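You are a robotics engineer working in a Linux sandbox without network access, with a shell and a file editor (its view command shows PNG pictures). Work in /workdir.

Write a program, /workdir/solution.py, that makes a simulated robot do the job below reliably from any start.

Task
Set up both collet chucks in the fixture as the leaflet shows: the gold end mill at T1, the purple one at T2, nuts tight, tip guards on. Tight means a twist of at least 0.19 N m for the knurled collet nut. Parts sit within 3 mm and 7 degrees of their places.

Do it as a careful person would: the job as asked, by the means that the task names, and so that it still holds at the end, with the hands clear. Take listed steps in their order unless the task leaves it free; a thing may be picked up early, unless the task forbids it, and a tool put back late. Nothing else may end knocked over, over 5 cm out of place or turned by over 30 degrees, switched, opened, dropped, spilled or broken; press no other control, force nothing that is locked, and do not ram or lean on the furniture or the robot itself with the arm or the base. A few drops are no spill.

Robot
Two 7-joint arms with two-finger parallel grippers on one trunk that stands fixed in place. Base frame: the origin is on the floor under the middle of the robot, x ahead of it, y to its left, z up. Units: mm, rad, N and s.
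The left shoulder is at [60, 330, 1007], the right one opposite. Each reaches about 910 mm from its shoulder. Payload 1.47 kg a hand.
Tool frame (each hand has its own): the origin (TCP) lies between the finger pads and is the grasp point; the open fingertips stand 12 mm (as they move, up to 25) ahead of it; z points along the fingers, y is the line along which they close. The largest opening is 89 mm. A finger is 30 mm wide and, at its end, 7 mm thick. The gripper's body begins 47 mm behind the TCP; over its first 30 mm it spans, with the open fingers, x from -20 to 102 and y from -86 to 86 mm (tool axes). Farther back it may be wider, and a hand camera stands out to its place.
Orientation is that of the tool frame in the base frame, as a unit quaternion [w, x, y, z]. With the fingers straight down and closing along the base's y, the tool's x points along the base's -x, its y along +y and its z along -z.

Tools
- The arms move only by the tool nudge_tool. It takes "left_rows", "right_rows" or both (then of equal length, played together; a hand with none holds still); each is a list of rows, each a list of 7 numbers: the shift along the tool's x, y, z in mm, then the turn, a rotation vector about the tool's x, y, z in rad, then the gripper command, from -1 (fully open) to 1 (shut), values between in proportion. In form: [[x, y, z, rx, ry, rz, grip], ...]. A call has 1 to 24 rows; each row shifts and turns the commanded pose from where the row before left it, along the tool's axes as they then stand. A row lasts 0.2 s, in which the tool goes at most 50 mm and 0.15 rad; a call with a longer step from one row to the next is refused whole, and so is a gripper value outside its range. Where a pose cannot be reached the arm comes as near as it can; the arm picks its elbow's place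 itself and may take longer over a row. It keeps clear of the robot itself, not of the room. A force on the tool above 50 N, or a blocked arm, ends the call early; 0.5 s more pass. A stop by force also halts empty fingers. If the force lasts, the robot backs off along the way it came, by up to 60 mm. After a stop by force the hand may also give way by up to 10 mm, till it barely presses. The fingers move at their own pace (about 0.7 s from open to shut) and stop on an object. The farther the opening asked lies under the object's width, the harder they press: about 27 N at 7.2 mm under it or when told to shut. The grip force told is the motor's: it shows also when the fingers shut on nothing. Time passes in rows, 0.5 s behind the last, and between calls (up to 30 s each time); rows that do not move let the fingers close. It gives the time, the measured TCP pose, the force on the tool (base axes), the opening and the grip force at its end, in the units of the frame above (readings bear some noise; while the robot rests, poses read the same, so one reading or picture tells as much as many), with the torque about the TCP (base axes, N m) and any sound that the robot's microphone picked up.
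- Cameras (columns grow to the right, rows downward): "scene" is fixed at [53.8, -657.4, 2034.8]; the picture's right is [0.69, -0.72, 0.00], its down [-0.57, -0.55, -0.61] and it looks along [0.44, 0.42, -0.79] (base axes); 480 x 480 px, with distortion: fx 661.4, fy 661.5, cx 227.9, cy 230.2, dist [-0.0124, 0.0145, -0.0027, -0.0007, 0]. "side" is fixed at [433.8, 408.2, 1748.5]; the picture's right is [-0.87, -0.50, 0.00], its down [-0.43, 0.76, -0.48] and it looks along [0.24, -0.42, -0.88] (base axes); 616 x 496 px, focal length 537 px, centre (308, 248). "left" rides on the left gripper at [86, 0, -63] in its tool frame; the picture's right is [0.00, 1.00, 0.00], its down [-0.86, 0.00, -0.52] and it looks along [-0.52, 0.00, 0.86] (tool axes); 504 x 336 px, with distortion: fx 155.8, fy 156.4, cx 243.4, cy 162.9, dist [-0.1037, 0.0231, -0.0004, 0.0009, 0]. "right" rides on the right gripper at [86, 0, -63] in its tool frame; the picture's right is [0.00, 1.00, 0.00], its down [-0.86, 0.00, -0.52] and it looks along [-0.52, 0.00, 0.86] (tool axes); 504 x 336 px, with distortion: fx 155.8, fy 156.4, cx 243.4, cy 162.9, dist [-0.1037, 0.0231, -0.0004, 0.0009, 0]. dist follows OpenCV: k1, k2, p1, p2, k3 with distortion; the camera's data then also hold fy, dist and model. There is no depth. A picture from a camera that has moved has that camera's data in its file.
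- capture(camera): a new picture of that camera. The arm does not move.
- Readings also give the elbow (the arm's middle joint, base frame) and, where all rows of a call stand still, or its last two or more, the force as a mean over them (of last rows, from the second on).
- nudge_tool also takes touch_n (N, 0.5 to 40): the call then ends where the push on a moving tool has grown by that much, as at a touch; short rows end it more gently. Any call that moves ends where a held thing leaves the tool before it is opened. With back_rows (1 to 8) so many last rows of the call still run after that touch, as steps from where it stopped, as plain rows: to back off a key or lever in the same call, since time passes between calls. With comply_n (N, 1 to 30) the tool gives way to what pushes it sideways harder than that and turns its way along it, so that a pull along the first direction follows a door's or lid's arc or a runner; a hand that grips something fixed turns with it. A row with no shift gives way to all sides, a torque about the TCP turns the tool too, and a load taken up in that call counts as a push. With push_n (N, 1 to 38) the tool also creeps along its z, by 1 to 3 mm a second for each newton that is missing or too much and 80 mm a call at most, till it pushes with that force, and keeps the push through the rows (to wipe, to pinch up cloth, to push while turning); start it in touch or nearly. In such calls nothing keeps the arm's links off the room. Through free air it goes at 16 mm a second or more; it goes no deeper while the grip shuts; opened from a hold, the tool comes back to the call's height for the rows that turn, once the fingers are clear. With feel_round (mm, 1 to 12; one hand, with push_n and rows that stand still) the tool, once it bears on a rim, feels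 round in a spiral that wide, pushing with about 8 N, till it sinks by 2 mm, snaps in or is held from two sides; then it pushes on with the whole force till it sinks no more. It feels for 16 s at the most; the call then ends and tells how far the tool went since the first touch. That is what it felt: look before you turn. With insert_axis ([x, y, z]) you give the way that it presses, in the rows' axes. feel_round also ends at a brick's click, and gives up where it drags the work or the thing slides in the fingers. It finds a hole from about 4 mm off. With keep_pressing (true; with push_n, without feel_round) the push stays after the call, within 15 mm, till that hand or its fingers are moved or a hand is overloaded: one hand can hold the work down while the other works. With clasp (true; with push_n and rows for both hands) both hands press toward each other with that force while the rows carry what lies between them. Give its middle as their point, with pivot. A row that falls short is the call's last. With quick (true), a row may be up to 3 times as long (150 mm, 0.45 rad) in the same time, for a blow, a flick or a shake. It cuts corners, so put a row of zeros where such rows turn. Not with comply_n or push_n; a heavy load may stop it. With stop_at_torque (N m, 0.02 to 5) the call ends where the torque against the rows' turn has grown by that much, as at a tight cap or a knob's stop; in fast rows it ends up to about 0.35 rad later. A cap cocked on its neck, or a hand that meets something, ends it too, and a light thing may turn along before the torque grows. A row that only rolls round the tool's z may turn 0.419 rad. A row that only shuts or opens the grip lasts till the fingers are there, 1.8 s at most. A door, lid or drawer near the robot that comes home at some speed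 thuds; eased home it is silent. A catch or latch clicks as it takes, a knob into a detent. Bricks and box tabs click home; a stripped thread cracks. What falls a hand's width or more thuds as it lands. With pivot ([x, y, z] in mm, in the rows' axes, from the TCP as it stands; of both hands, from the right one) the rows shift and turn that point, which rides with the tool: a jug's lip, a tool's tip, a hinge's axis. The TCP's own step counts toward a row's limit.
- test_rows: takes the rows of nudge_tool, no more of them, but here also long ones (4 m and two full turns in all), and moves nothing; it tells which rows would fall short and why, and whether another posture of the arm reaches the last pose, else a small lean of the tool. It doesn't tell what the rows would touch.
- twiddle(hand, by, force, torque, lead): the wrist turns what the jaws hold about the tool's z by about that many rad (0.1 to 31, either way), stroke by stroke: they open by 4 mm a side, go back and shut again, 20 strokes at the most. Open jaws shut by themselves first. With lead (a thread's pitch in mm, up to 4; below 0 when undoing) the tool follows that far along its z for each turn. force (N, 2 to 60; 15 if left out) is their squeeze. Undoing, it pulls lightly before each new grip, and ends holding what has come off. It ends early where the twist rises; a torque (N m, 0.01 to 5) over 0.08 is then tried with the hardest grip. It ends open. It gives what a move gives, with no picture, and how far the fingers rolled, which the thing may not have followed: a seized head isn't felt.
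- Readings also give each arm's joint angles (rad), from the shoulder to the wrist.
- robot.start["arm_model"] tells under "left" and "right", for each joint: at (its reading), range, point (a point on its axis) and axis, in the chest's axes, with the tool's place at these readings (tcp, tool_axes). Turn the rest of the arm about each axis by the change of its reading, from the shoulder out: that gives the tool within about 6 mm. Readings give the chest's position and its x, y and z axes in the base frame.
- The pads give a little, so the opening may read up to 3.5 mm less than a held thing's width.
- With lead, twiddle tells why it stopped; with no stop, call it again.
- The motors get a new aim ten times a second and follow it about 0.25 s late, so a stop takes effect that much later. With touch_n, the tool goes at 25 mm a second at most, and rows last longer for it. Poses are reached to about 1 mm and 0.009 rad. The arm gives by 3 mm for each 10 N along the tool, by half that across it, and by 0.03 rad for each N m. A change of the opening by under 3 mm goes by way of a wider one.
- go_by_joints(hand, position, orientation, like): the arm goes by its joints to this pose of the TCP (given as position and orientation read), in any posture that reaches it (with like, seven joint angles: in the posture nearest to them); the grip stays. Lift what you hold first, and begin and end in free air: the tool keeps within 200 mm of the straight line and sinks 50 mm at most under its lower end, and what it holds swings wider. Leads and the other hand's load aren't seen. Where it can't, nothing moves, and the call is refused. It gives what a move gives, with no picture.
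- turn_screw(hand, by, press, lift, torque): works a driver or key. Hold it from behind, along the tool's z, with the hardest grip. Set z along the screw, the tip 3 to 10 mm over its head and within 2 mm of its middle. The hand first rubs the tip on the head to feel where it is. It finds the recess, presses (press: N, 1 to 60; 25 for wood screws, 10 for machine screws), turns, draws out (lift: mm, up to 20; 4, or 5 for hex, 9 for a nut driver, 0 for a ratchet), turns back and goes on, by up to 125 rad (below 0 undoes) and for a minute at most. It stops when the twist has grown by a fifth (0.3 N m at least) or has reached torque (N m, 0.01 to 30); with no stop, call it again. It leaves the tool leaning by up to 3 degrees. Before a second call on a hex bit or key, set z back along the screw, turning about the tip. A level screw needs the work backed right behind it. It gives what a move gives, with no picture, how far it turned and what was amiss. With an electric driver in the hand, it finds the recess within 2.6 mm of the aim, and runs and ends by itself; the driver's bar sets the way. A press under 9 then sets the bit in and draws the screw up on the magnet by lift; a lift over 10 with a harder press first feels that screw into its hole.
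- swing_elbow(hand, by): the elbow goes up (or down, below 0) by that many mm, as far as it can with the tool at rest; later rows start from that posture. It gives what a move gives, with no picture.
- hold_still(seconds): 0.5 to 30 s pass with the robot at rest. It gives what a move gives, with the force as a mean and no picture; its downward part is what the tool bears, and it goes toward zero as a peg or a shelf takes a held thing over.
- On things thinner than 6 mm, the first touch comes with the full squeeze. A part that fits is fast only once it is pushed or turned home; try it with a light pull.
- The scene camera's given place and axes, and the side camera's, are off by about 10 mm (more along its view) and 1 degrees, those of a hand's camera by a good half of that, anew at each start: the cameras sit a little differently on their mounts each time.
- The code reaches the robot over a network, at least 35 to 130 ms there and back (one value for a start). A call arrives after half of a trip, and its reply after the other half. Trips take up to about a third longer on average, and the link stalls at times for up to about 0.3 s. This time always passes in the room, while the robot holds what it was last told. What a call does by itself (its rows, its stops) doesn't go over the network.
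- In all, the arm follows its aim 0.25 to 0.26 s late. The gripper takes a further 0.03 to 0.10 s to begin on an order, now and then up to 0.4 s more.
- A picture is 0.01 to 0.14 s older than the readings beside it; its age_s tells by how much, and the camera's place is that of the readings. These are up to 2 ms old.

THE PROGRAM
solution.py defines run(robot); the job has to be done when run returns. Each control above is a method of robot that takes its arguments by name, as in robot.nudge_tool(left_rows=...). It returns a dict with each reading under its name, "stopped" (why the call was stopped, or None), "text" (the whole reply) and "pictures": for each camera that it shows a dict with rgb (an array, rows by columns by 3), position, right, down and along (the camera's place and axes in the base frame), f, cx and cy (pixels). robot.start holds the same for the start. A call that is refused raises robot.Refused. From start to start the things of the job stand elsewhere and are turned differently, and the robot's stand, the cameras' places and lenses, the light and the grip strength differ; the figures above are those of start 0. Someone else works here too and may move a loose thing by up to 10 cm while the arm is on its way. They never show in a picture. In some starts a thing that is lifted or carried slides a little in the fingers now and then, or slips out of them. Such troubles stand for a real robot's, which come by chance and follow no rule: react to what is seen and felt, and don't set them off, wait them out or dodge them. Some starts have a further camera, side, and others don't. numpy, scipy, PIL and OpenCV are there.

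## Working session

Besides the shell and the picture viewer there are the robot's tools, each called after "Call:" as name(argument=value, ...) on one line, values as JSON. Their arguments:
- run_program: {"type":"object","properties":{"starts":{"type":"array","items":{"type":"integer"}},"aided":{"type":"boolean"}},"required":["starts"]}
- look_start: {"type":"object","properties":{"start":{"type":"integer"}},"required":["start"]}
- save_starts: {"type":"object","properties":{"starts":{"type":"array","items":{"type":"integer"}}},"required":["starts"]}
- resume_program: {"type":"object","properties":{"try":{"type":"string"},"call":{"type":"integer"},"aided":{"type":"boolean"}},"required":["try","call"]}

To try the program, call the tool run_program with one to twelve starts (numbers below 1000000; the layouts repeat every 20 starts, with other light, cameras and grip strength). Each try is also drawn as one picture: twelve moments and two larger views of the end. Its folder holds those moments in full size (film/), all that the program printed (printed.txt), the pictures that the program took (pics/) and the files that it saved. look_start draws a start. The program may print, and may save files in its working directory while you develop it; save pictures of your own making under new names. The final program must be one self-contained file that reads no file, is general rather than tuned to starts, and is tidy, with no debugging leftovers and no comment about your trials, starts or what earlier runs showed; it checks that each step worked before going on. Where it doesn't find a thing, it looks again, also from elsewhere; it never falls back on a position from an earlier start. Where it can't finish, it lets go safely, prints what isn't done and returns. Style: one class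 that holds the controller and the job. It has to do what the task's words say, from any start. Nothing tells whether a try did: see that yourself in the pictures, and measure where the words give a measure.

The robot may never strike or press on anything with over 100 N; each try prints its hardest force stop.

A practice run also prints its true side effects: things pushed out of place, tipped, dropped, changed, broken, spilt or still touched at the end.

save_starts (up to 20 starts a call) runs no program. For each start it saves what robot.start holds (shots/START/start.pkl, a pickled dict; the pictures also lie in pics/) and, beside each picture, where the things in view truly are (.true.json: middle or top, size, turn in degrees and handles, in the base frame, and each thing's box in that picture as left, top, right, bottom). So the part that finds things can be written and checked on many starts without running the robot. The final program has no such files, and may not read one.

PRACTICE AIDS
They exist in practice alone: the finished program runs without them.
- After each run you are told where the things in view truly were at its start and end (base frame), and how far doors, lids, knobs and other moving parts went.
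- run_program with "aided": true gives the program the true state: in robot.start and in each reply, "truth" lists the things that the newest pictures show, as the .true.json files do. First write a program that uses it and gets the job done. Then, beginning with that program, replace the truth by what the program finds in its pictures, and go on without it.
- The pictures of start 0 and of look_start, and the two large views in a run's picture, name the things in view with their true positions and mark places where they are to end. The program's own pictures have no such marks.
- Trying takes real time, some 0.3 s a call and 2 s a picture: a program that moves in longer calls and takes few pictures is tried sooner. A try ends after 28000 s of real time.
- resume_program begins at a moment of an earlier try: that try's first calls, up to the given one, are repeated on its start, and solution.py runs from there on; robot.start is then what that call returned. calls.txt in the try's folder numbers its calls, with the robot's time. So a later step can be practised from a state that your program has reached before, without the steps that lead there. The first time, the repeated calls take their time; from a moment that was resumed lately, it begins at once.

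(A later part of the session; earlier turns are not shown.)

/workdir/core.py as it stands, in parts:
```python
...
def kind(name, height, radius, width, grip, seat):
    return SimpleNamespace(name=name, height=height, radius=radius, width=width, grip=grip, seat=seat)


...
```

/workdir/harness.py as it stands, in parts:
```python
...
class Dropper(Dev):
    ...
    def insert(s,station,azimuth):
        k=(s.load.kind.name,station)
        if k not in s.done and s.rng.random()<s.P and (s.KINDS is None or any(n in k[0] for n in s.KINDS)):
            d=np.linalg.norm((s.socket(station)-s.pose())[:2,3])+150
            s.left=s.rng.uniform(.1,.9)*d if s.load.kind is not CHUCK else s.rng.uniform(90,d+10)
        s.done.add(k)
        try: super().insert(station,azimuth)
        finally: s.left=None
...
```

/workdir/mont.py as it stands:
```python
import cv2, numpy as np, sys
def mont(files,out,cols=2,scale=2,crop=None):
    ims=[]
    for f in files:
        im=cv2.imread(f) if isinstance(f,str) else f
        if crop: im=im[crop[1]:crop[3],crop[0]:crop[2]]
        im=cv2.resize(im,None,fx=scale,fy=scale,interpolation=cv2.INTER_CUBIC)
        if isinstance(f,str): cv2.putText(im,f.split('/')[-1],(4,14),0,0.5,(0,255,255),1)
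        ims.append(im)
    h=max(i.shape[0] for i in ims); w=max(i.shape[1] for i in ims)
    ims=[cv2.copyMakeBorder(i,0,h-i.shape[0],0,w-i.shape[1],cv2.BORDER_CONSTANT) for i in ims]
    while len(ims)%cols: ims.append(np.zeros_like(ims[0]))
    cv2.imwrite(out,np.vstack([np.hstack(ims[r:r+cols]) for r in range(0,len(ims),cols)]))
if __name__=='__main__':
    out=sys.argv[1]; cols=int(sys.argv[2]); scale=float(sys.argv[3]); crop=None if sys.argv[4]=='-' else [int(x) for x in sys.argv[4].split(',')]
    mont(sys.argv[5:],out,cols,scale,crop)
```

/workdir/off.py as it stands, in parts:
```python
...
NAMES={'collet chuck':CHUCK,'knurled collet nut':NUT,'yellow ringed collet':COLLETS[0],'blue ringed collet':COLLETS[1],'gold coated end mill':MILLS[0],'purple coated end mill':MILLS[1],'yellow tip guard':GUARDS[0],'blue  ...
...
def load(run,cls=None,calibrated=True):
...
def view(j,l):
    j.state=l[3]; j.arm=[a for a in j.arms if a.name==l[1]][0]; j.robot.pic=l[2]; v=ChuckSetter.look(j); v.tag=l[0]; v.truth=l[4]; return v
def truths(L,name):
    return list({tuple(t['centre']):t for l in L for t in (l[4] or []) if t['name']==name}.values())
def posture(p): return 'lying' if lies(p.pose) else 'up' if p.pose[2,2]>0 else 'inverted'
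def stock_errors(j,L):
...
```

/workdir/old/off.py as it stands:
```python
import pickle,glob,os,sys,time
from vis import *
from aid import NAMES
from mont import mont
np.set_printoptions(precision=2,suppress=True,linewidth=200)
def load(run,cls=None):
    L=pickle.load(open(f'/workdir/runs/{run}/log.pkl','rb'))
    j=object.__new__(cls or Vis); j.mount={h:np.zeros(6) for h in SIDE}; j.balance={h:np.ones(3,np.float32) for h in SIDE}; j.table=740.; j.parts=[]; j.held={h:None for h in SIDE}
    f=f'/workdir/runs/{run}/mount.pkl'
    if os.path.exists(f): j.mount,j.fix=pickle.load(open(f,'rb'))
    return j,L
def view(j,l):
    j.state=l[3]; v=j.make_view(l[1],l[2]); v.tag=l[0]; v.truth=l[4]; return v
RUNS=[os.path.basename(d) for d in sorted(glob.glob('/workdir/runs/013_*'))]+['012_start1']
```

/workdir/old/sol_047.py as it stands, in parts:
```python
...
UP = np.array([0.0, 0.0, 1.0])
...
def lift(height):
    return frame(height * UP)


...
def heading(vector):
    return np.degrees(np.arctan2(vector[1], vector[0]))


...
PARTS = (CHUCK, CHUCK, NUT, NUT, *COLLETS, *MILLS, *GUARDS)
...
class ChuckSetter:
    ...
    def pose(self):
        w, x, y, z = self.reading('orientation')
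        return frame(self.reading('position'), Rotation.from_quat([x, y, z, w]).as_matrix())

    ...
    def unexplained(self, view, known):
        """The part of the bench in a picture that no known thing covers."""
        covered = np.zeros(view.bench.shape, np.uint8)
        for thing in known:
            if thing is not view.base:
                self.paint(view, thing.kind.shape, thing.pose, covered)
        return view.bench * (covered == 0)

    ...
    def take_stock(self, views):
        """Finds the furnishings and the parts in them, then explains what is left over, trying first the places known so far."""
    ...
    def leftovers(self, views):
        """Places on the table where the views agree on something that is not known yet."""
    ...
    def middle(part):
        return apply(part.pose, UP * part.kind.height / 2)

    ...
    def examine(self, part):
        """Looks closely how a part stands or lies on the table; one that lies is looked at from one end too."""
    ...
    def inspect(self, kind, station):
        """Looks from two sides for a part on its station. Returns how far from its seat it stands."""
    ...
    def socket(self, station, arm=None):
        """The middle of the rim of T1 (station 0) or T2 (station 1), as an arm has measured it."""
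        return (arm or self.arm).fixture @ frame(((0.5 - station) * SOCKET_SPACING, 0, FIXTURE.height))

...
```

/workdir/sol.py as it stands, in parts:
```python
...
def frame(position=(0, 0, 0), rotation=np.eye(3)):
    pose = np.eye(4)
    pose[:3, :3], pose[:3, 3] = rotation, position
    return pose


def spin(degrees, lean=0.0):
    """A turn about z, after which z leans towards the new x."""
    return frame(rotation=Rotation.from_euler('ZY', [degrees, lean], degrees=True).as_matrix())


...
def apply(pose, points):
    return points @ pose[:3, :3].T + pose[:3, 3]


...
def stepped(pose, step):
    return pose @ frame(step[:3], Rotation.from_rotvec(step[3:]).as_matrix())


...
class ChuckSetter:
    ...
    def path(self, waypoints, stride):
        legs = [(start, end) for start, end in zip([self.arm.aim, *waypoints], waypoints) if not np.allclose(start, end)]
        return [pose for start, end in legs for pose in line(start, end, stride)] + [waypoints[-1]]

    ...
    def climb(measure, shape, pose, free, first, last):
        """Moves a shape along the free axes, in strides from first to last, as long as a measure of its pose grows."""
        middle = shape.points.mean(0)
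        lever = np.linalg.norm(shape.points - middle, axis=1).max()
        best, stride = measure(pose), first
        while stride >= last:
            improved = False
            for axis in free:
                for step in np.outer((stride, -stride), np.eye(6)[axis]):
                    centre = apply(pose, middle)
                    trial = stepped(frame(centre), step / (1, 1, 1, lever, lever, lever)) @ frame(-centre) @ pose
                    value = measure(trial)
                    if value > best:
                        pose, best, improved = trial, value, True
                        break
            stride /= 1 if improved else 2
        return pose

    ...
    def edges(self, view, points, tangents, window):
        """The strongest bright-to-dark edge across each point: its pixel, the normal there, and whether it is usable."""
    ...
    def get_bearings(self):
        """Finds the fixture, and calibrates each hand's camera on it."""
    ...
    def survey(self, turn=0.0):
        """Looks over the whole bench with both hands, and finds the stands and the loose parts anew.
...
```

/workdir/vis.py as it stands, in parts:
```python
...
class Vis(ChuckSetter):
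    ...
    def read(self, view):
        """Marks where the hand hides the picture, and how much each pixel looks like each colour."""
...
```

```bash
cd /workdir; python - <<'E'
import cv2
from mont import mont
ims=[]
for n in ('175_right','178_right','182_left','184_left','187_left','191_left','193_left'):
    pass
import glob
print([f.split('/')[-1] for f in sorted(glob.glob('runs/047_start86/pics/*.png'))][28:44])
E
grep -n capture runs/047_start86/calls.txt | awk '{print NR": "$0}' | sed -n 24,48p
```

```text
['135_left.png', '137_left.png', '150_left.png', '153_left.png', '175_right.png', '178_right.png', '182_left.png', '184_left.png', '187_left.png', '191_left.png', '193_left.png', '198_right.png', '200_right.png', '202_right.png', '204_right.png', '207_right.png']
24: 108:108 172.9 s capture
25: 111:111 175.3 s capture
26: 113:113 178.3 s capture
27: 124:124 202.8 s capture
28: 126:126 205.0 s capture
29: 146:146 239.1 s capture
30: 148:148 241.2 s capture
31: 152:152 250.6 s capture
32: 154:154 252.9 s capture
33: 156:156 255.0 s capture
34: 160:160 261.2 s capture
35: 162:162 263.4 s capture
36: 166:166 269.4 s capture
37: 168:168 271.5 s capture
38: 170:170 278.9 s capture
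39: 172:172 280.9 s capture
40: 175:175 283.1 s capture
41: 178:178 285.7 s capture
42: 180:180 288.3 s capture
43: 190:190 305.7 s capture
44: 192:192 307.7 s capture
45: 194:194 311.7 s capture
46: 196:196 313.9 s capture
47: 199:199 316.3 s capture
48: 202:202 319.0 s capture
```

```bash
cd /workdir; python - <<'E'
import cv2,json
from mont import mont
ims=[]
for n in ('056_left','058_left','063_right','065_right','182_left','184_left','187_left'):
    im=cv2.imread(f'runs/047_start86/pics/{n}.png'); cv2.putText(im,n,(4,14),0,0.5,(0,255,255),1); ims.append(im)
    print(n,json.load(open(f'runs/047_start86/pics/{n}.json'))['position'])
mont(ims,'v/a.png',3,1)
E
```

```text
056_left [681.8, 35.5, 1058.7]
058_left [604.9, 207.8, 1062.3]
063_right [682.2, -145.0, 1058.2]
065_right [603.1, -316.6, 1059.1]
182_left [908.9, 209.8, 871.6]
184_left [863.9, 31.7, 948.5]
187_left [907.4, 133.3, 871.3]
```

View /workdir/v/a.png

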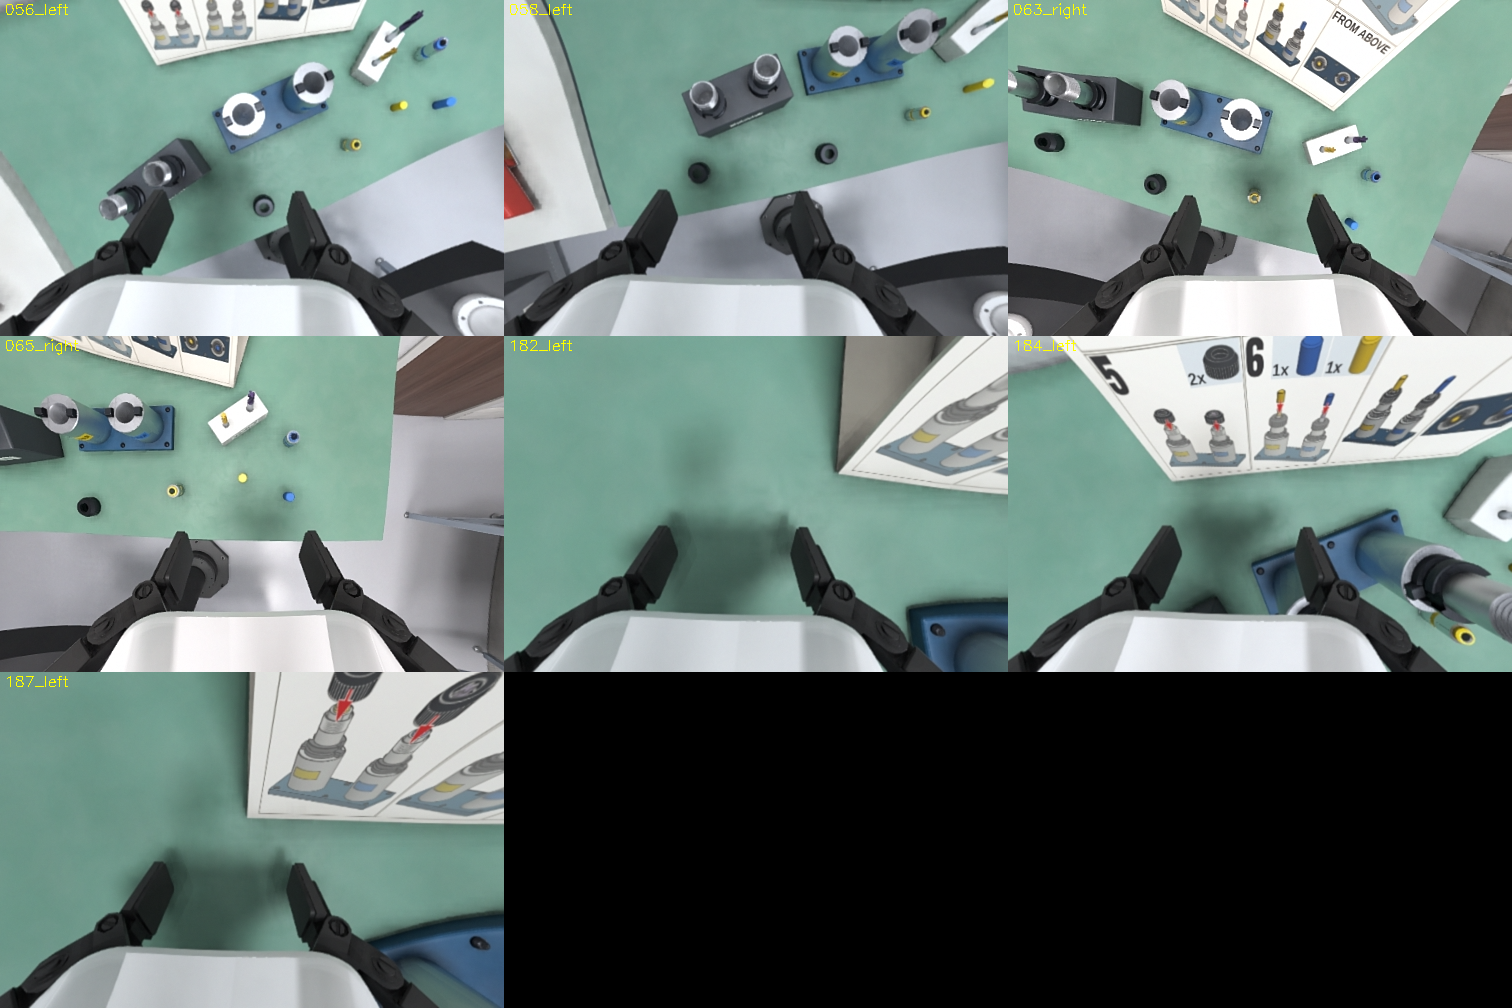

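```bash
cd /workdir; cat > solution.py <<'E'
import sys; sys.path.insert(0,'/workdir')
import harness
class S(harness.Dev):
    def run(s):
        s.get_bearings(); s.survey()
def run(robot): harness.run(robot,S)
E
```

```text
(no output)
```

Call:
run_program(starts=[86], aided=true)

```text
start 86: the program ran to its end; ended at 76 s after 52 calls; force stops 0; side effects: none; picture: runs/048_start86/film.png
truly, at the start (base frame, mm): collet chuck middle [680.0, 240.0, 807.0], turned -18.0 degrees; yellow ringed collet middle [592.0, -176.0, 758.0], turned 104.0 degrees; gold coated end mill middle [721.0, -279.0, 779.0], turned 126.0 degrees; yellow tip guard middle [620.0, -313.0, 752.0], turned 128.0 degrees; collet chuck middle [695.0, 151.0, 807.0], turned 24.0 degrees; blue ringed collet middle [701.0, -409.0, 758.0], turned 85.0 degrees; purple coated end mill middle [754.0, -324.0, 782.0], turned 166.0 degrees; blue tip guard middle [585.0, -410.0, 752.0], turned 81.0 degrees; knurled collet nut middle [551.0, 39.0, 751.0], turned 94.0 degrees; knurled collet nut middle [571.0, 308.0, 751.0], turned 99.0 degrees
truly, at the end (base frame, mm): collet chuck middle [680.0, 240.0, 807.0], turned -18.0 degrees; yellow ringed collet middle [592.0, -176.0, 758.0], turned 104.0 degrees; gold coated end mill middle [721.0, -279.0, 779.0], turned 126.0 degrees; yellow tip guard middle [620.0, -313.0, 752.0], turned 128.0 degrees; collet chuck middle [695.0, 151.0, 807.0], turned 24.0 degrees; blue ringed collet middle [701.0, -409.0, 758.0], turned 85.0 degrees; purple coated end mill middle [754.0, -324.0, 782.0], turned 166.0 degrees; blue tip guard middle [585.0, -410.0, 752.0], turned 81.0 degrees; knurled collet nut middle [551.0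, 39.0, 751.0], turned 94.0 degrees; knurled collet nut middle [571.0, 308.0, 751.0], turned 99.0 degrees; end mill stand middle [738.0, -301.0, 755.0], turned -54.0 degrees; chuck stand middle [687.0, 195.0, 777.0], turned -80.0 degrees
```

```bash
cd /workdir; cp old/sol_047.py solution.py; cat runs/048_start86/dev.txt; cat > t27.py <<'E'
from off import *
j,L=load('048_start86')
vs=[view(j,l) for l in L[-4:]]
j.take_stock(vs)
print(truths(L,'collet chuck leaflet')[-1])
for t in j.furniture: print(t.kind.name,t.pose[:3,3],heading(t.pose[:3,0]))
for p in j.loose: print(p.kind.name,p.support,posture(p),j.middle(p),'%.2f %.0f %.0f'%(p.quality,p.score,p.area))
ims=[]
for v in vs:
    im=np.clip(v.rgb,0,255).astype(np.uint8)[...,::-1].copy()
    u=j.unexplained(v,j.furniture); im[u<.5]//=2
    ims.append(cv2.resize(im,None,fx=1.5,fy=1.5))
mont(ims,'v/a.png',2,1)
print(j.leftovers(vs))
E
OMP_NUM_THREADS=1 python t27.py; grep -h "^stock" runs/04[2-6]*/dev.txt runs/03[5-9]*/dev.txt 2>/dev/null | grep -o "leafl [0-9/-]*" | sort | uniq -c | sort -k3 -t' ' -n | tail -60
```

```text
rims right 0.88 [722.8 -55.3 727.5] 89.9 [-2.1 -0.7 -2.1] [-2.5  4.7  7.1]
  touch over end [-0.   0.7 39.8] stopped in row 12 (right hand) F [-0.4  0.2  0. ] gap 0.2 call 22
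rims right 0.89 [722.8 -55.3 739.4] 89.9 [ -2.1  -0.7 -13.9] [-2.4  4.8  6.8]
rims left 0.89 [723.7 -54.3 731.8] 90.0 [10.2  3.9  2. ] [-2.7  4.5 -5.8]
  touch over end [-0.2  0.4 35.7] stopped in row 16 (left hand): F [-0.1 -0.2  1.4] gap 0.2 call 40
rims left 0.89 [723.7 -54.4 739.6] 90.0 [10.3  3.8 -5.7] [-3.1  4.3 -5.4]
stock #16/4 leafl 4/-0 chuck 4/-1 end m 4/-2 c 1.1 q0.65 c 1.3 q0.68 pem 0.7 q0.61 gem 0.8 q0.82 n 1.0 q0.67 n 0.8 q0.55 btg 0.3 q0.58 bc 0.8 q0.29 yc 0.8 q0.26 ytg 1.2 q0.46
END t 76.2 calls 52 pics 16 cpu 8
{'name': 'collet chuck leaflet', 'centre': [953.0, -109.0, 873.0], 'size': [420.0, 193.0, 265.0], 'yaw': -104.0, 'tilt': 0, 'foot_top_z': [740.0, 1005.0]}
fixture [723.68 -54.38 739.56] 89.98144569382038
leaflet [ 956.47 -108.23  739.36] -104.13408760735624
chuck stand [689.54 198.28 739.36] 98.57808402141445
end mill stand [ 739.33 -304.36  739.36] -56.14571463472109
chuck stand up [695.75 150.53 806.36] 0.65 813 1248
chuck stand up [680.83 239.27 806.36] 0.68 804 1182
purple end mill stand up [ 753.43 -323.62  781.86] 0.61 115 182
gold end mill stand up [ 721.48 -279.11  778.36] 0.82 100 117
nut table up [571.14 308.8  750.36] 0.67 671 946
nut table up [550.86  39.44 750.36] 0.55 485 838
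blue tip guard table up [ 585.16 -410.17  751.86] 0.58 198 322
blue collet table up [ 701.32 -408.56  757.36] 0.29 133 434
yellow collet table up [ 592.5  -175.93  757.36] 0.26 101 371
yellow tip guard table up [ 621.19 -313.28  751.86] 0.46 101 205
[]
      1 leafl 2/-1
      1 leafl 2/1
      1 leafl 34/-7
      1 leafl 37/-14
      1 leafl 5/-0
      1 leafl 6/0
      1 leafl 7/-0
      2 leafl 1/1
      2 leafl 35/-10
      2 leafl 6/-0
      3 leafl 3/-1
      6 leafl 5/0
     12 leafl 1/0
     12 leafl 4/-0
     17 leafl 4/0
     21 leafl 1/-0
     30 leafl 3/0
     45 leafl 3/-0
     67 leafl 2/0
     68 leafl 2/-0
```

View /workdir/v/a.png

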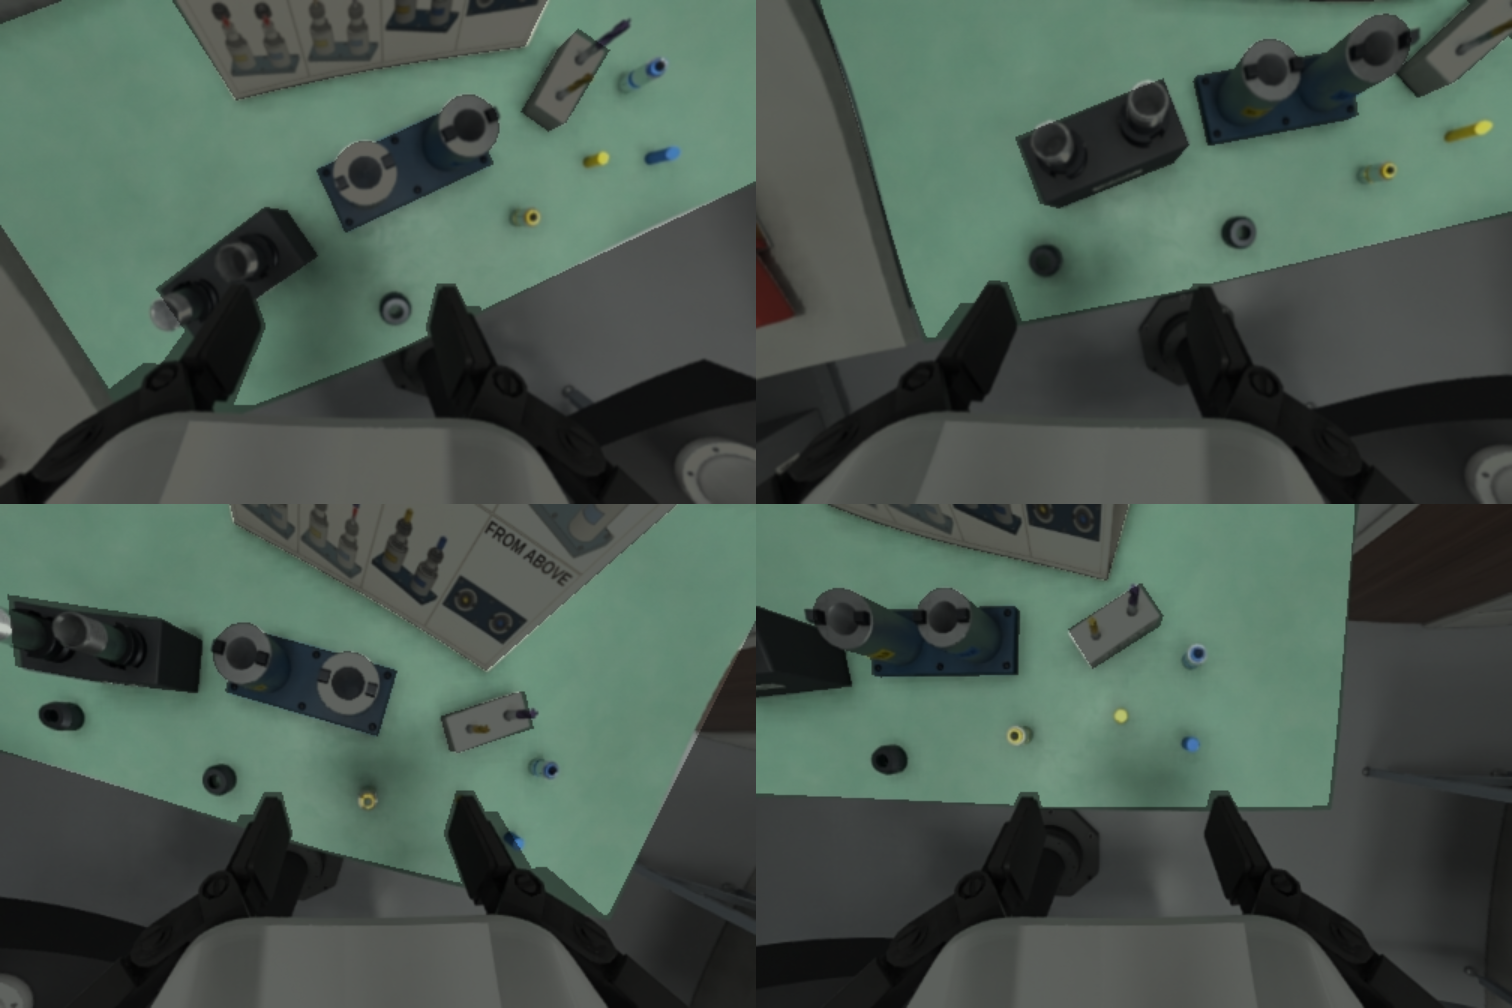

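```bash
cd /workdir; grep -H "^stock.*leafl 3[0-9]/" runs/*/dev.txt | cut -c1-110; grep -H "^stock" runs/03[5-9]*/dev.txt runs/04*/dev.txt | grep -v leafl | cut -c1-140 | head; cat > t28.py <<'E'
from off import *
import json
j,L=load('048_start86')
LL=[]
for l,n in zip(L[-4:],('056_left','058_left','063_right','065_right')):
    p=json.load(open(f'runs/047_start86/pics/{n}.json')); p['rgb']=cv2.imread(f'runs/047_start86/pics/{n}.png')[...,::-1].copy()
    print(l[1],np.array(p['position'])-l[2]['position'])
    LL.append((l[0],l[1],p,l[3],l[4]))
os.makedirs('runs/049_mix86',exist_ok=True)
pickle.dump(L[:-4]+LL,open('runs/049_mix86/log.pkl','wb')); os.system('cp runs/048_start86/mount.pkl runs/049_mix86/')
vs=[view(j,l) for l in LL]
j.take_stock(vs)
print(stock_errors(j,LL))
E
OMP_NUM_THREADS=1 python t28.py; mv runs/049_mix86 runs/x_mix86
```

```text
runs/046_start10/dev.txt:stock #61/16 leafl 35/-10 chuck 1/-1 end m 2/1 c 1.1 q0.69 c 0.7 q0.69 gem 0.8 q1.03 
runs/046_start10/dev.txt:stock #153/18 leafl 34/-7 chuck 2/-0 end m 1/1 c 0.9 q0.69 c 0.8 q0.66 gem 1.3 q1.04 
runs/046_start10/dev.txt:stock #205/16 leafl 37/-14 chuck 3/-2 end m 1/-0 c 0.8 q0.69 c 0.6 q0.69 gem 1.1 q1.0
runs/046_start10/dev.txt:stock #297/18 leafl 35/-10 chuck 4/-1 end m 2/1 c 1.0 q0.71 c 0.9 q0.68 gem 0.8 q0.99
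left [-1.2  0.3 -1.6]
left [1.4 2.4 3.3]
right [-0.3  2.5  0.2]
right [ 0.  -1.6  1.2]
leafl 3/-0 chuck 5/-2 end m 1/-2 c 1.1 q0.66 c 1.3 q0.68 pem 0.7 q0.59 gem 0.7 q0.84 n 1.3 q0.68 n 0.8 q0.57 btg 0.3 q0.59 bc 0.7 q0.30 ytg 1.2 q0.45 yc 0.9 q0.24
```

```bash
cd /workdir; cat > t28.py <<'E'
from off import *
rng=np.random.default_rng(int(sys.argv[1]))
j,L=load('x_mix86'); LL=L[-4:]
m0=[a.mount.copy() for a in j.arms]; f0=[a.fixture.copy() for a in j.arms]
for k in range(12):
    for a,m,f in zip(j.arms,m0,f0):
        a.mount=m+rng.normal(size=6)*(0.6,.6,.6,.002,.002,.002); a.fixture=frame(rng.normal(size=3)*.4)@f
    vs=[view(j,l) for l in LL]; j.loose=[]
    j.take_stock(vs)
    print(stock_errors(j,LL))
E
export OMP_NUM_THREADS=1; python t28.py 1 > /tmp/a1 & python t28.py 2 > /tmp/a2; wait; cat /tmp/a1 /tmp/a2 | cut -c1-40,100-220
```

```text
leafl 3/-0 chuck 3/-1 end m 1/-1 c 1.1 q1.3 q0.57 btg 1.3 q0.59 bc 0.9 q0.30 ytg 0.8 q0.45 yc 0.8 q0.24
leafl 4/-0 chuck 5/-1 end m 1/-0 c 1.5 q1.0 q0.57 btg 0.5 q0.59 bc 2.0 q0.28 ytg 1.1 q0.44 yc 2.4 q0.24
leafl 4/-0 chuck 5/-1 end m 2/-2 c 2.3 q2.5 q0.56 btg 1.7 q0.55 bc 1.4 q0.31 ytg 2.7 q0.43 yc 1.2 q0.24
leafl 4/-0 chuck 5/-1 end m 1/-2 c 1.5 q1.8 q0.56 btg 1.3 q0.57 bc 1.4 q0.31 ytg 2.2 q0.43 yc 0.9 q0.24
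leafl 5/-0 chuck 5/-1 end m 3/-1 c 1.0 q1.6 q0.57 btg 2.1 q0.57 bc 2.4 q0.30 ytg 2.6 q0.44 yc 2.3 q0.24
leafl 4/-0 chuck 1/-2 end m 8/-2 c 1.7 q1.6 q0.57 btg 2.2 q0.58 bc 1.5 q0.30 ytg 2.4 q0.45 yc 1.8 q0.24
leafl 6/-0 chuck 5/-1 end m 2/-0 c 2.1 q1.1 q0.57 btg 1.0 q0.57 bc 3.2 q0.29 ytg 1.6 q0.43 yc 2.5 q0.24
leafl 4/-0 chuck 6/-1 end m 2/-0 c 1.1 q1.8 q0.57 btg 1.4 q0.60 bc 2.0 q0.30 ytg 1.9 q0.45 yc 2.1 q0.24
leafl 2/0 chuck 4/-1 end m 8/-1 c 1.6 q0.7 q0.57 btg 1.1 q0.57 bc 1.6 q0.30 ytg 1.8 q0.43 yc 0.9 q0.23
leafl 21/0 chuck 3/-1 end m 2/-1 c 1.4 q1.0 q0.56 btg 1.4 q0.59 yc!inverted 432.3 q0.40 bc 0.8 q0.30 ytg 1.1 q0.45
leafl 5/-0 chuck 6/-1 end m 2/-3 c 2.6 q2.9 q0.57 btg 2.2 q0.53 bc 2.7 q0.27 yc 2.3 q0.24 ytg 3.2 q0.40
leafl 11/-0 chuck 5/-1 end m 3/-0 c 2.6  2.8 q0.56 btg 1.7 q0.57 bc 1.9 q0.30 ytg 2.7 q0.44 yc 1.7 q0.24
leafl 3/-0 chuck 5/-2 end m 6/-2 c 1.7 q2.2 q0.57 btg 1.0 q0.58 bc 1.3 q0.30 ytg 0.9 q0.45 yc 1.9 q0.24
leafl 5/-1 chuck 6/-2 end m 3/-2 c 1.6 q1.2 q0.56 btg 1.4 q0.59 bc 1.4 q0.30 ytg 1.8 q0.45 yc 2.9 q0.24
leafl 2/-0 chuck 3/-2 end m 5/-1 c 0.7 q1.0 q0.57 btg 1.9 q0.59 bc 1.7 q0.30 ytg 1.3 q0.45 yc 1.4 q0.23
leafl 4/-0 chuck 7/-2 end m 6/-2 c 0.8 q1.1 q0.56 btg 2.2 q0.55 bc 2.1 q0.30 ytg 2.0 q0.43 yc 2.4 q0.24
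leafl 2/-0 chuck 5/-1 end m 5/-1 c 1.1 q2.0 q0.57 btg 1.7 q0.58 bc 1.2 q0.31 ytg 0.8 q0.44 yc 1.3 q0.24
leafl 5/-0 chuck 1/-2 end m 2/-1 c 1.8 q1.2 q0.57 btg 1.2 q0.59 bc 1.6 q0.30 ytg 1.3 q0.44 yc 2.1 q0.24
leafl 3/-0 chuck 4/-1 end m 2/-2 c 1.9 q1.8 q0.56 btg 1.1 q0.56 bc 1.6 q0.31 ytg 2.0 q0.43 yc 1.0 q0.24
leafl 27/-0 chuck 6/-1 end m 7/-2 c 1.4  1.0 q0.57 btg 0.5 q0.60 yc!inverted 431.7 q0.44 bc 1.4 q0.30 ytg 0.7 q0.44
leafl 4/-0 chuck 5/-1 end m 2/-2 c 2.1 q2.0 q0.57 btg 0.9 q0.61 bc 1.2 q0.30 ytg 1.7 q0.46 yc 1.2 q0.24
leafl 3/-0 chuck 4/-1 end m 2/-1 c 2.2 q1.3 q0.56 btg 1.4 q0.57 bc 1.6 q0.30 ytg 1.6 q0.44 yc 1.0 q0.23
leafl 4/-0 chuck 4/-1 end m 4/-1 c 2.4 q1.4 q0.57 btg 0.8 q0.59 bc 2.0 q0.29 ytg 1.0 q0.45 yc 2.4 q0.24
leafl 3/-0 chuck 4/-1 end m 6/-1 c 2.1 q1.6 q0.57 btg 1.3 q0.58 bc 1.6 q0.29 ytg 1.8 q0.44 yc 2.0 q0.23
```

```bash
cd /workdir; cat t25.py; echo ------; cat t26.py; python - <<'E'
s=open('sol.py').read()
a='''        """Moves a shape along the free axes, in strides from first to last, as long as a measure of its pose grows."""
'''
b='''        """Moves a shape along the free axes, in strides from first to last, as long as a measure of its pose grows.

        The level axes are turned with the shape, so that it can slide along its own edges.
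        """
'''
assert s.count(a)==1; s=s.replace(a,b)
a='''                    centre = apply(pose, middle)
                    trial = stepped(frame(centre), step / (1, 1, 1, lever, lever, lever)) @ frame(-centre) @ pose
'''
b='''                    centre = frame(apply(pose, middle)) @ spin(heading(pose[:3, 1]))
                    trial = stepped(centre, step / (1, 1, 1, lever, lever, lever)) @ np.linalg.inv(centre) @ pose
'''
assert s.count(a)==1; s=s.replace(a,b)
open('sol.py','w').write(s)
E
sed -i "s/print(stock_errors(j,LL))/print(stock_errors(j,LL)[:40], [w for w in stock_errors(j,LL).split() if '!' in w or 'MISS' in w])/" t28.py
export OMP_NUM_THREADS=1; time (python t28.py 1 > /tmp/a1 & python t28.py 2 > /tmp/a2; wait); cat /tmp/a1 /tmp/a2
```

```text
from off import *
# stock of one survey + examine replay: RUN idx
j,L=load(sys.argv[1]); k=int(sys.argv[2]); n=int(sys.argv[3]) if len(sys.argv)>3 else 4
print([l[0] for l in L[k:k+n]])
T={tuple(t['centre']):t for l in L[k:k+4] for t in l[4]}.values()
for t in T:
    if t['name'] in NAMES and t['centre'][2]>812:
        st=int(t['centre'][1]<-55); kind=NAMES[t['name']]; j.fitted.append(Record(kind=kind,pose=j.socket(st)@lift(kind.seat),support='station',base=None))
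V=[view(j,l) for l in L[k:k+n]]
acc=j.accept
def a2(S,q):
    for x in sorted(S,key=lambda x:-x.score)[:40]:
        if x.support=='table' and x.kind in (*MILLS,CHUCK): print('   ',x.kind.name,posture(x),'TOP' if x.base else '',j.middle(x).round(),'hd %.0f'%heading(x.pose[:3,2]),'s%.0f a%.0f q%.2f'%(x.score,x.area,x.quality))
    r=acc(S,q); print('  ->',[(p.kind.name,j.middle(p).round()[:2]) for p in j.loose if p.support=='table']); return r
j.accept=a2
t0=time.time(); j.take_stock(V); print(stock_errors(j,L[k:k+4]),time.time()-t0)
------
from off import *
# replay all logged surveys with a chuck or mill off its place
runs=sorted(os.path.basename(os.path.dirname(f)) for f in glob.glob('runs/0[234]*/log.pkl') if os.path.exists(os.path.dirname(f)+'/mount.pkl') and os.path.basename(os.path.dirname(f))[:3]>='027')
part=int(sys.argv[1])
for run in runs[part::2]:
    j,L=load(run); k=0; seen=set()
    while k<len(L)-3:
        if all('survey' in l[0] and 'closer' not in l[0] for l in L[k:k+4]):
            T=list({tuple(t['centre']):t for l in L[k:k+4] for t in (l[4] or [])}.values())
            off=[t for t in T if NAMES.get(t['name']) in (CHUCK,*MILLS) and (t['tilt']>20 or t['centre'][2]<(803 if NAMES[t['name']] is CHUCK else 777))]
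            key=tuple(tuple(np.round(np.array(t['centre'])/10)) for t in off)
            if off and key not in seen:
                seen.add(key); j.fitted=[]; j.loose=[]
                for t in T:
                    if t['name'] in NAMES and t['centre'][2]>812 and abs(t['centre'][0]-723)<8:
                        st=int(t['centre'][1]<-55); kind=NAMES[t['name']]
                        if sum(p.kind is kind for p in j.fitted)<PARTS.count(kind): j.fitted.append(Record(kind=kind,pose=j.socket(st)@lift(kind.seat),support='station',base=None))
                V=[view(j,l) for l in L[k:k+4]]; tops=[]
                def ot(*a):
                    r=ChuckSetter.on_top(j,*a); tops.append(r); return r
                j.on_top=ot
                t0=time.time(); j.take_stock(V); o=[]
                for p in j.loose:
                    if p.kind in (CHUCK,*MILLS) and p.support=='table':
                        n=[a for a,v in NAMES.items() if v is p.kind][0]; e=min([np.linalg.norm(j.middle(p)-u['centre']) for u in T if u['name']==n] or [999])
                        o.append('%s %s%s e%.0f s%.0f q%.2f'%(n[:6],posture(p),' TOP' if p.base else '',e,p.score,p.quality))
                print(run,k,o,'tops',['%.0f/%.0f/%.2f'%(t.score,t.area,t.quality) for t in tops[:2]],[m.name for m in j.missing() if m in (CHUCK,*MILLS)],'%.0fs'%(time.time()-t0),flush=True)
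            k+=4
        else: k+=1
leafl 2/-0 chuck 4/-1 end m 1/-1 c 1.4 q []
leafl 5/-0 chuck 6/-2 end m 1/-1 c 1.2 q []
leafl 4/-0 chuck 2/-2 end m 6/-2 c 2.2 q []
leafl 5/-0 chuck 4/-1 end m 5/-1 c 1.6 q []
leafl 5/-0 chuck 6/-1 end m 3/-1 c 0.8 q []
leafl 4/-0 chuck 4/-2 end m 9/-1 c 1.6 q []
leafl 5/-0 chuck 5/-1 end m 2/-0 c 2.1 q []
leafl 4/-0 chuck 7/-1 end m 1/-1 c 1.2 q []
leafl 3/0 chuck 4/-1 end m 1/-1 c 1.6 q0 []
leafl 2/-0 chuck 3/-2 end m 8/-1 c 1.3 q []
leafl 5/-0 chuck 6/-1 end m 7/-2 c 2.3 q []
leafl 6/-0 chuck 2/-2 end m 8/-1 c 2.7 q []
leafl 2/-0 chuck 5/-2 end m 1/-2 c 1.7 q []
leafl 5/-0 chuck 6/-2 end m 1/-0 c 1.7 q []
leafl 2/-0 chuck 3/-2 end m 8/-1 c 0.9 q []
leafl 2/-0 chuck 7/-1 end m 5/-2 c 0.7 q []
leafl 2/-0 chuck 5/-1 end m 6/-0 c 1.1 q []
leafl 4/-0 chuck 1/-1 end m 2/-1 c 1.7 q []
leafl 3/-0 chuck 4/-1 end m 8/-2 c 1.8 q []
leafl 3/-0 chuck 6/-1 end m 6/-1 c 1.3 q []
leafl 5/-0 chuck 5/-1 end m 7/-1 c 2.1 q []
leafl 4/-0 chuck 4/-1 end m 7/-1 c 1.9 q []
leafl 4/-0 chuck 6/-1 end m 7/-2 c 2.4 q []
leafl 3/-0 chuck 2/-2 end m 1/-1 c 2.4 q []
real	1m7.523s
user	2m10.433s
sys	0m0.362s
```

```bash
cd /workdir; cmp solution.py old/sol_047.py && echo "solution = 047"; diff sol.py solution.py; ls runs/042*/log.pkl runs/03[5-9]*/log.pkl 2>/dev/null | wc -l; grep -l "examine" t*.py
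```

```text
solution = 047
560,563c560
<         """Moves a shape along the free axes, in strides from first to last, as long as a measure of its pose grows.
< 
<         The level axes are turned with the shape, so that it can slide along its own edges.
<         """
---
>         """Moves a shape along the free axes, in strides from first to last, as long as a measure of its pose grows."""
571,572c568,569
<                     centre = frame(apply(pose, middle)) @ spin(heading(pose[:3, 1]))
<                     trial = stepped(centre, step / (1, 1, 1, lever, lever, lever)) @ np.linalg.inv(centre) @ pose
---
>                     centre = apply(pose, middle)
>                     trial = stepped(frame(centre), step / (1, 1, 1, lever, lever, lever)) @ frame(-centre) @ pose
24
t13.py
t16.py
t21.py
t22.py
t25.py
```

```bash
cd /workdir; cat > t29.py <<'E'
from off import *
import importlib.util, json
variant=sys.argv[1]
if variant=='old':
    sp=importlib.util.spec_from_file_location('o','old/sol_047.py'); o=importlib.util.module_from_spec(sp); sp.loader.exec_module(o)
    ChuckSetter.climb=staticmethod(o.ChuckSetter.climb)
short=lambda k:''.join(w[0] for w in k.name.split())
KS={short(k):k for k in PARTS}
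runs=sorted(os.path.basename(os.path.dirname(f)) for f in glob.glob('runs/042*/log.pkl')+glob.glob('runs/03[5-9]*/log.pkl') if os.path.exists(os.path.dirname(f)+'/mount.pkl'))
out=open(f'/tmp/r_{variant}.jsonl','w',buffering=1)
class Stop(Exception): pass
for run in runs:
    j,L=load(run); k=0; nst=0
    while k<len(L):
        tag=L[k][0]
        if k<len(L)-3 and all('survey' in l[0] and 'closer' not in l[0] for l in L[k:k+4]):
            T=list({tuple(t['centre']):t for l in L[k:k+4] for t in (l[4] or [])}.values())
            j.fitted=[]; j.loose=[]
            for t in T:
                if t['name'] in NAMES and t['centre'][2]>812 and abs(t['centre'][0]-723)<8:
                    st=int(t['centre'][1]<-55); kind=NAMES[t['name']]
                    if sum(p.kind is kind for p in j.fitted)<PARTS.count(kind): j.fitted.append(Record(kind=kind,pose=j.socket(st)@lift(kind.seat),support='station',base=None))
            if nst<3 and T:
                j.take_stock([view(j,l) for l in L[k:k+4]]); nst+=1
                try: s=stock_errors(j,L[k:k+4])
                except Exception as e: s='ERR'
                print(json.dumps(dict(t='stock',run=run,k=k,s=s)),file=out)
            k+=4
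        elif 'examine' in tag and L[k][4]:
            n=1
            while k+n<len(L) and 'examine' in L[k+n][0] and n<3: n+=1
            kind=KS[tag.split()[-1]]; V=[view(j,l) for l in L[k:k+n]]
            T=[t for l in L[k:k+n] for t in l[4] if NAMES.get(t['name']) is kind and t['centre'][2]<812]
            if T and n>1:
                mid=(V[0].camera[:3,3]+V[1].camera[:3,3])/2
                t=min(T,key=lambda t:np.linalg.norm(t['centre']-mid)); c=np.array(t['centre'],float)
                part=Record(kind=kind,support='table',base=None,pose=frame(c+(1.5,-1,0)-UP*kind.height/2))
                keep=j.loose; j.loose=[p for p in keep if np.linalg.norm(j.middle(p)-c)>30 and p.kind is not kind]
                j.use_nearest=lambda p:None; j.look_round=lambda p:V[:2]; j.look_from=lambda p,d:V[-1]
                try: j.examine(part); r=dict(e=(j.middle(part)-c).round(2).tolist(),p=posture(part),hd=float(heading(part.pose[:3,2])))
                except Setback: r=dict(e=None,p='none',hd=0)
                j.loose=keep
                print(json.dumps(dict(t='ex',run=run,k=k,kind=short(kind),tilt=t['tilt'],**r)),file=out)
            k+=n
        elif 'inspect' in tag and 'fit' not in tag[:0] and k+1<len(L) and 'inspect' in L[k+1][0] and tag.split()[-1] in KS and tag.split()[-1]!='c':
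            kind=KS[tag.split()[-1]]; V=[view(j,l) for l in L[k:k+2]]; j.look_round=lambda p:V
            st=int((V[0].camera[1,3]+V[1].camera[1,3])/2<-55)
            try: r=j.inspect(kind,st).round(2).tolist()
            except Setback: r=None
            print(json.dumps(dict(t='in',run=run,k=k,kind=short(kind),e=r)),file=out); k+=2
        else: k+=1
E
export OMP_NUM_THREADS=1; time (timeout 540 python t29.py old 2>/tmp/e1 & timeout 540 python t29.py new 2>/tmp/e2; wait); tail -3 /tmp/e1 /tmp/e2; wc -l /tmp/r_*.jsonl
```

```text
  256 /tmp/r_new.jsonl
  256 /tmp/r_old.jsonl
  512 total
real	5m40.964s
user	10m53.706s
sys	0m2.213s
tail: option used in invalid context -- 3
```

```bash
cd /workdir; cat /tmp/e1 /tmp/e2 | tail; python - <<'E'
import json,re,numpy as np
O,N=[[json.loads(l) for l in open(f'/tmp/r_{v}.jsonl')] for v in ('old','new')]
for name,R in (('old',O),('new',N)):
    ex=[r for r in R if r['t']=='ex']; e=np.array([np.hypot(*r['e'][:2]) if r['e'] else 99 for r in ex])
    ins=[r for r in R if r['t']=='in']
    st=[r for r in R if r['t']=='stock']
    lf=[int(m.group(1)) for r in st for m in [re.search(r'leafl (\d+)',r['s'])] if m]
    print(name,'examine',len(ex),'median %.2f p95 %.2f max %.1f'%(np.median(e),np.percentile(e,95),e.max()),'inspect',len(ins),'none',sum(r['e'] is None for r in ins),'stock',len(st),'leaf max',max(lf),'missing',sum('MISS' in r['s'] for r in st))
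for o,n in zip(O,N):
    if o['t']=='ex' and (o['p']!=n['p'] or (o['e'] and n['e'] and np.linalg.norm(np.subtract(o['e'],n['e']))>1.2) or (o['p']=='lying' and abs((o['hd']-n['hd']+180)%360-180)>6)): print(o,'\n   ',n)
    if o['t']=='in' and ((o['e'] is None)!=(n['e'] is None) or (o['e'] and np.linalg.norm(np.subtract(o['e'],n['e']))>1)): print(o,'\n   ',n)
    if o['t']=='stock':
        f=lambda s:(sorted(w for w in s.split() if '!' in w),s.partition('MISSING')[2],sum(float(x)>6 for x in re.findall(r' (\d+\.\d) q',s)))
        if f(o['s'])!=f(n['s']): print(o['run'],o['k'],'\n  ',o['s'],'\n  ',n['s'])
E
```

```text
old examine 105 median 1.12 p95 28.09 max 99.0 inspect 102 none 13 stock 49 leaf max 4 missing 0
new examine 105 median 1.12 p95 25.79 max 99.0 inspect 102 none 13 stock 49 leaf max 5 missing 0
039_start43 20 
   leafl 2/-0 chuck 3/2 end m 1/-1 c 1.3 q0.62 c 0.7 q0.61 pem 1.7 q0.66 gem 1.4 q0.89 n 1.7 q0.60 n!inverted 2.1 q0.38 btg 0.4 q0.68 ytg 1.2 q0.76 yc 0.9 q0.30 bc!lying 6.6 q0.29 
   leafl 1/-0 chuck 3/1 end m 0/-0 c 1.1 q0.62 c 0.6 q0.61 pem 1.9 q0.67 gem 1.2 q0.90 n 1.5 q0.60 n!inverted 2.1 q0.38 btg 0.4 q0.68 ytg 1.2 q0.76 yc 0.9 q0.30 bc 1.0 q0.35
042_start68 23 
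   leafl 2/-0 chuck 1/-1 end m 2/-1 c 1.6 q0.71 gem 0.7 q0.89 pem 1.4 q0.56 n!inverted 1.0 q0.47 n 2.4 q0.58 btg 0.2 q0.67 bc 0.8 q0.32 ytg 1.1 q0.77 yc 1.3 q0.29 
   leafl 1/-0 chuck 5/-1 end m 2/-0 c 1.7 q0.70 gem 1.0 q0.88 pem 1.4 q0.56 n 1.4 q0.47 n 2.4 q0.58 btg 0.2 q0.67 bc 0.8 q0.32 ytg 1.1 q0.77 yc 1.3 q0.29
{'t': 'in', 'run': '042_start70', 'k': 112, 'kind': 'n', 'e': [0.25, 0.25, 0.0]} 
    {'t': 'in', 'run': '042_start70', 'k': 112, 'kind': 'n', 'e': [0.5, 1.5, 0.0]}
{'t': 'ex', 'run': '042_start74', 'k': 63, 'kind': 'n', 'tilt': 0, 'e': [-13.0, 1.0, 11.04], 'p': 'lying', 'hd': -30.000000000000036} 
    {'t': 'ex', 'run': '042_start74', 'k': 63, 'kind': 'n', 'tilt': 0, 'e': [-11.42, -3.14, 11.04], 'p': 'lying', 'hd': 11.095048848663708}
{'t': 'ex', 'run': '042_start76', 'k': 87, 'kind': 'gem', 'tilt': 90, 'e': [8.61, -27.03, -30.44], 'p': 'lying', 'hd': -40.00000000000002} 
    {'t': 'ex', 'run': '042_start76', 'k': 87, 'kind': 'gem', 'tilt': 90, 'e': [9.58, -24.91, -30.44], 'p': 'lying', 'hd': -45.030750001178475}
{'t': 'ex', 'run': '042_start76', 'k': 128, 'kind': 'gem', 'tilt': 90, 'e': [7.51, -25.93, -30.44], 'p': 'lying', 'hd': -40.00000000000002} 
    {'t': 'ex', 'run': '042_start76', 'k': 128, 'kind': 'gem', 'tilt': 90, 'e': [9.38, -23.58, -30.44], 'p': 'lying', 'hd': -46.707666668237984}
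{'t': 'ex', 'run': '042_start76', 'k': 161, 'kind': 'gem', 'tilt': 90, 'e': [7.84, -23.36, -30.44], 'p': 'lying', 'hd': -43.353833334118995} 
    {'t': 'ex', 'run': '042_start76', 'k': 161, 'kind': 'gem', 'tilt': 90, 'e': [10.25, -20.6, -30.44], 'p': 'lying', 'hd': -51.61541666470252}
{'t': 'ex', 'run': '042_start76', 'k': 185, 'kind': 'gem', 'tilt': 90, 'e': None, 'p': 'none', 'hd': 0} 
    {'t': 'ex', 'run': '042_start76', 'k': 185, 'kind': 'gem', 'tilt': 90, 'e': [10.46, 20.29, -30.44], 'p': 'lying', 'hd': -34.96924999882156}
{'t': 'in', 'run': '042_start76', 'k': 211, 'kind': 'pem', 'e': [-0.5, 0.25, 1.0]} 
    {'t': 'in', 'run': '042_start76', 'k': 211, 'kind': 'pem', 'e': [-0.5, 0.5, -0.0]}
```

```bash
cd /workdir; awk 'length>130' sol.py; python -c "import sol" && cp sol.py old/sol_049.py && cp sol.py solution.py
```

```text
(no output)
```

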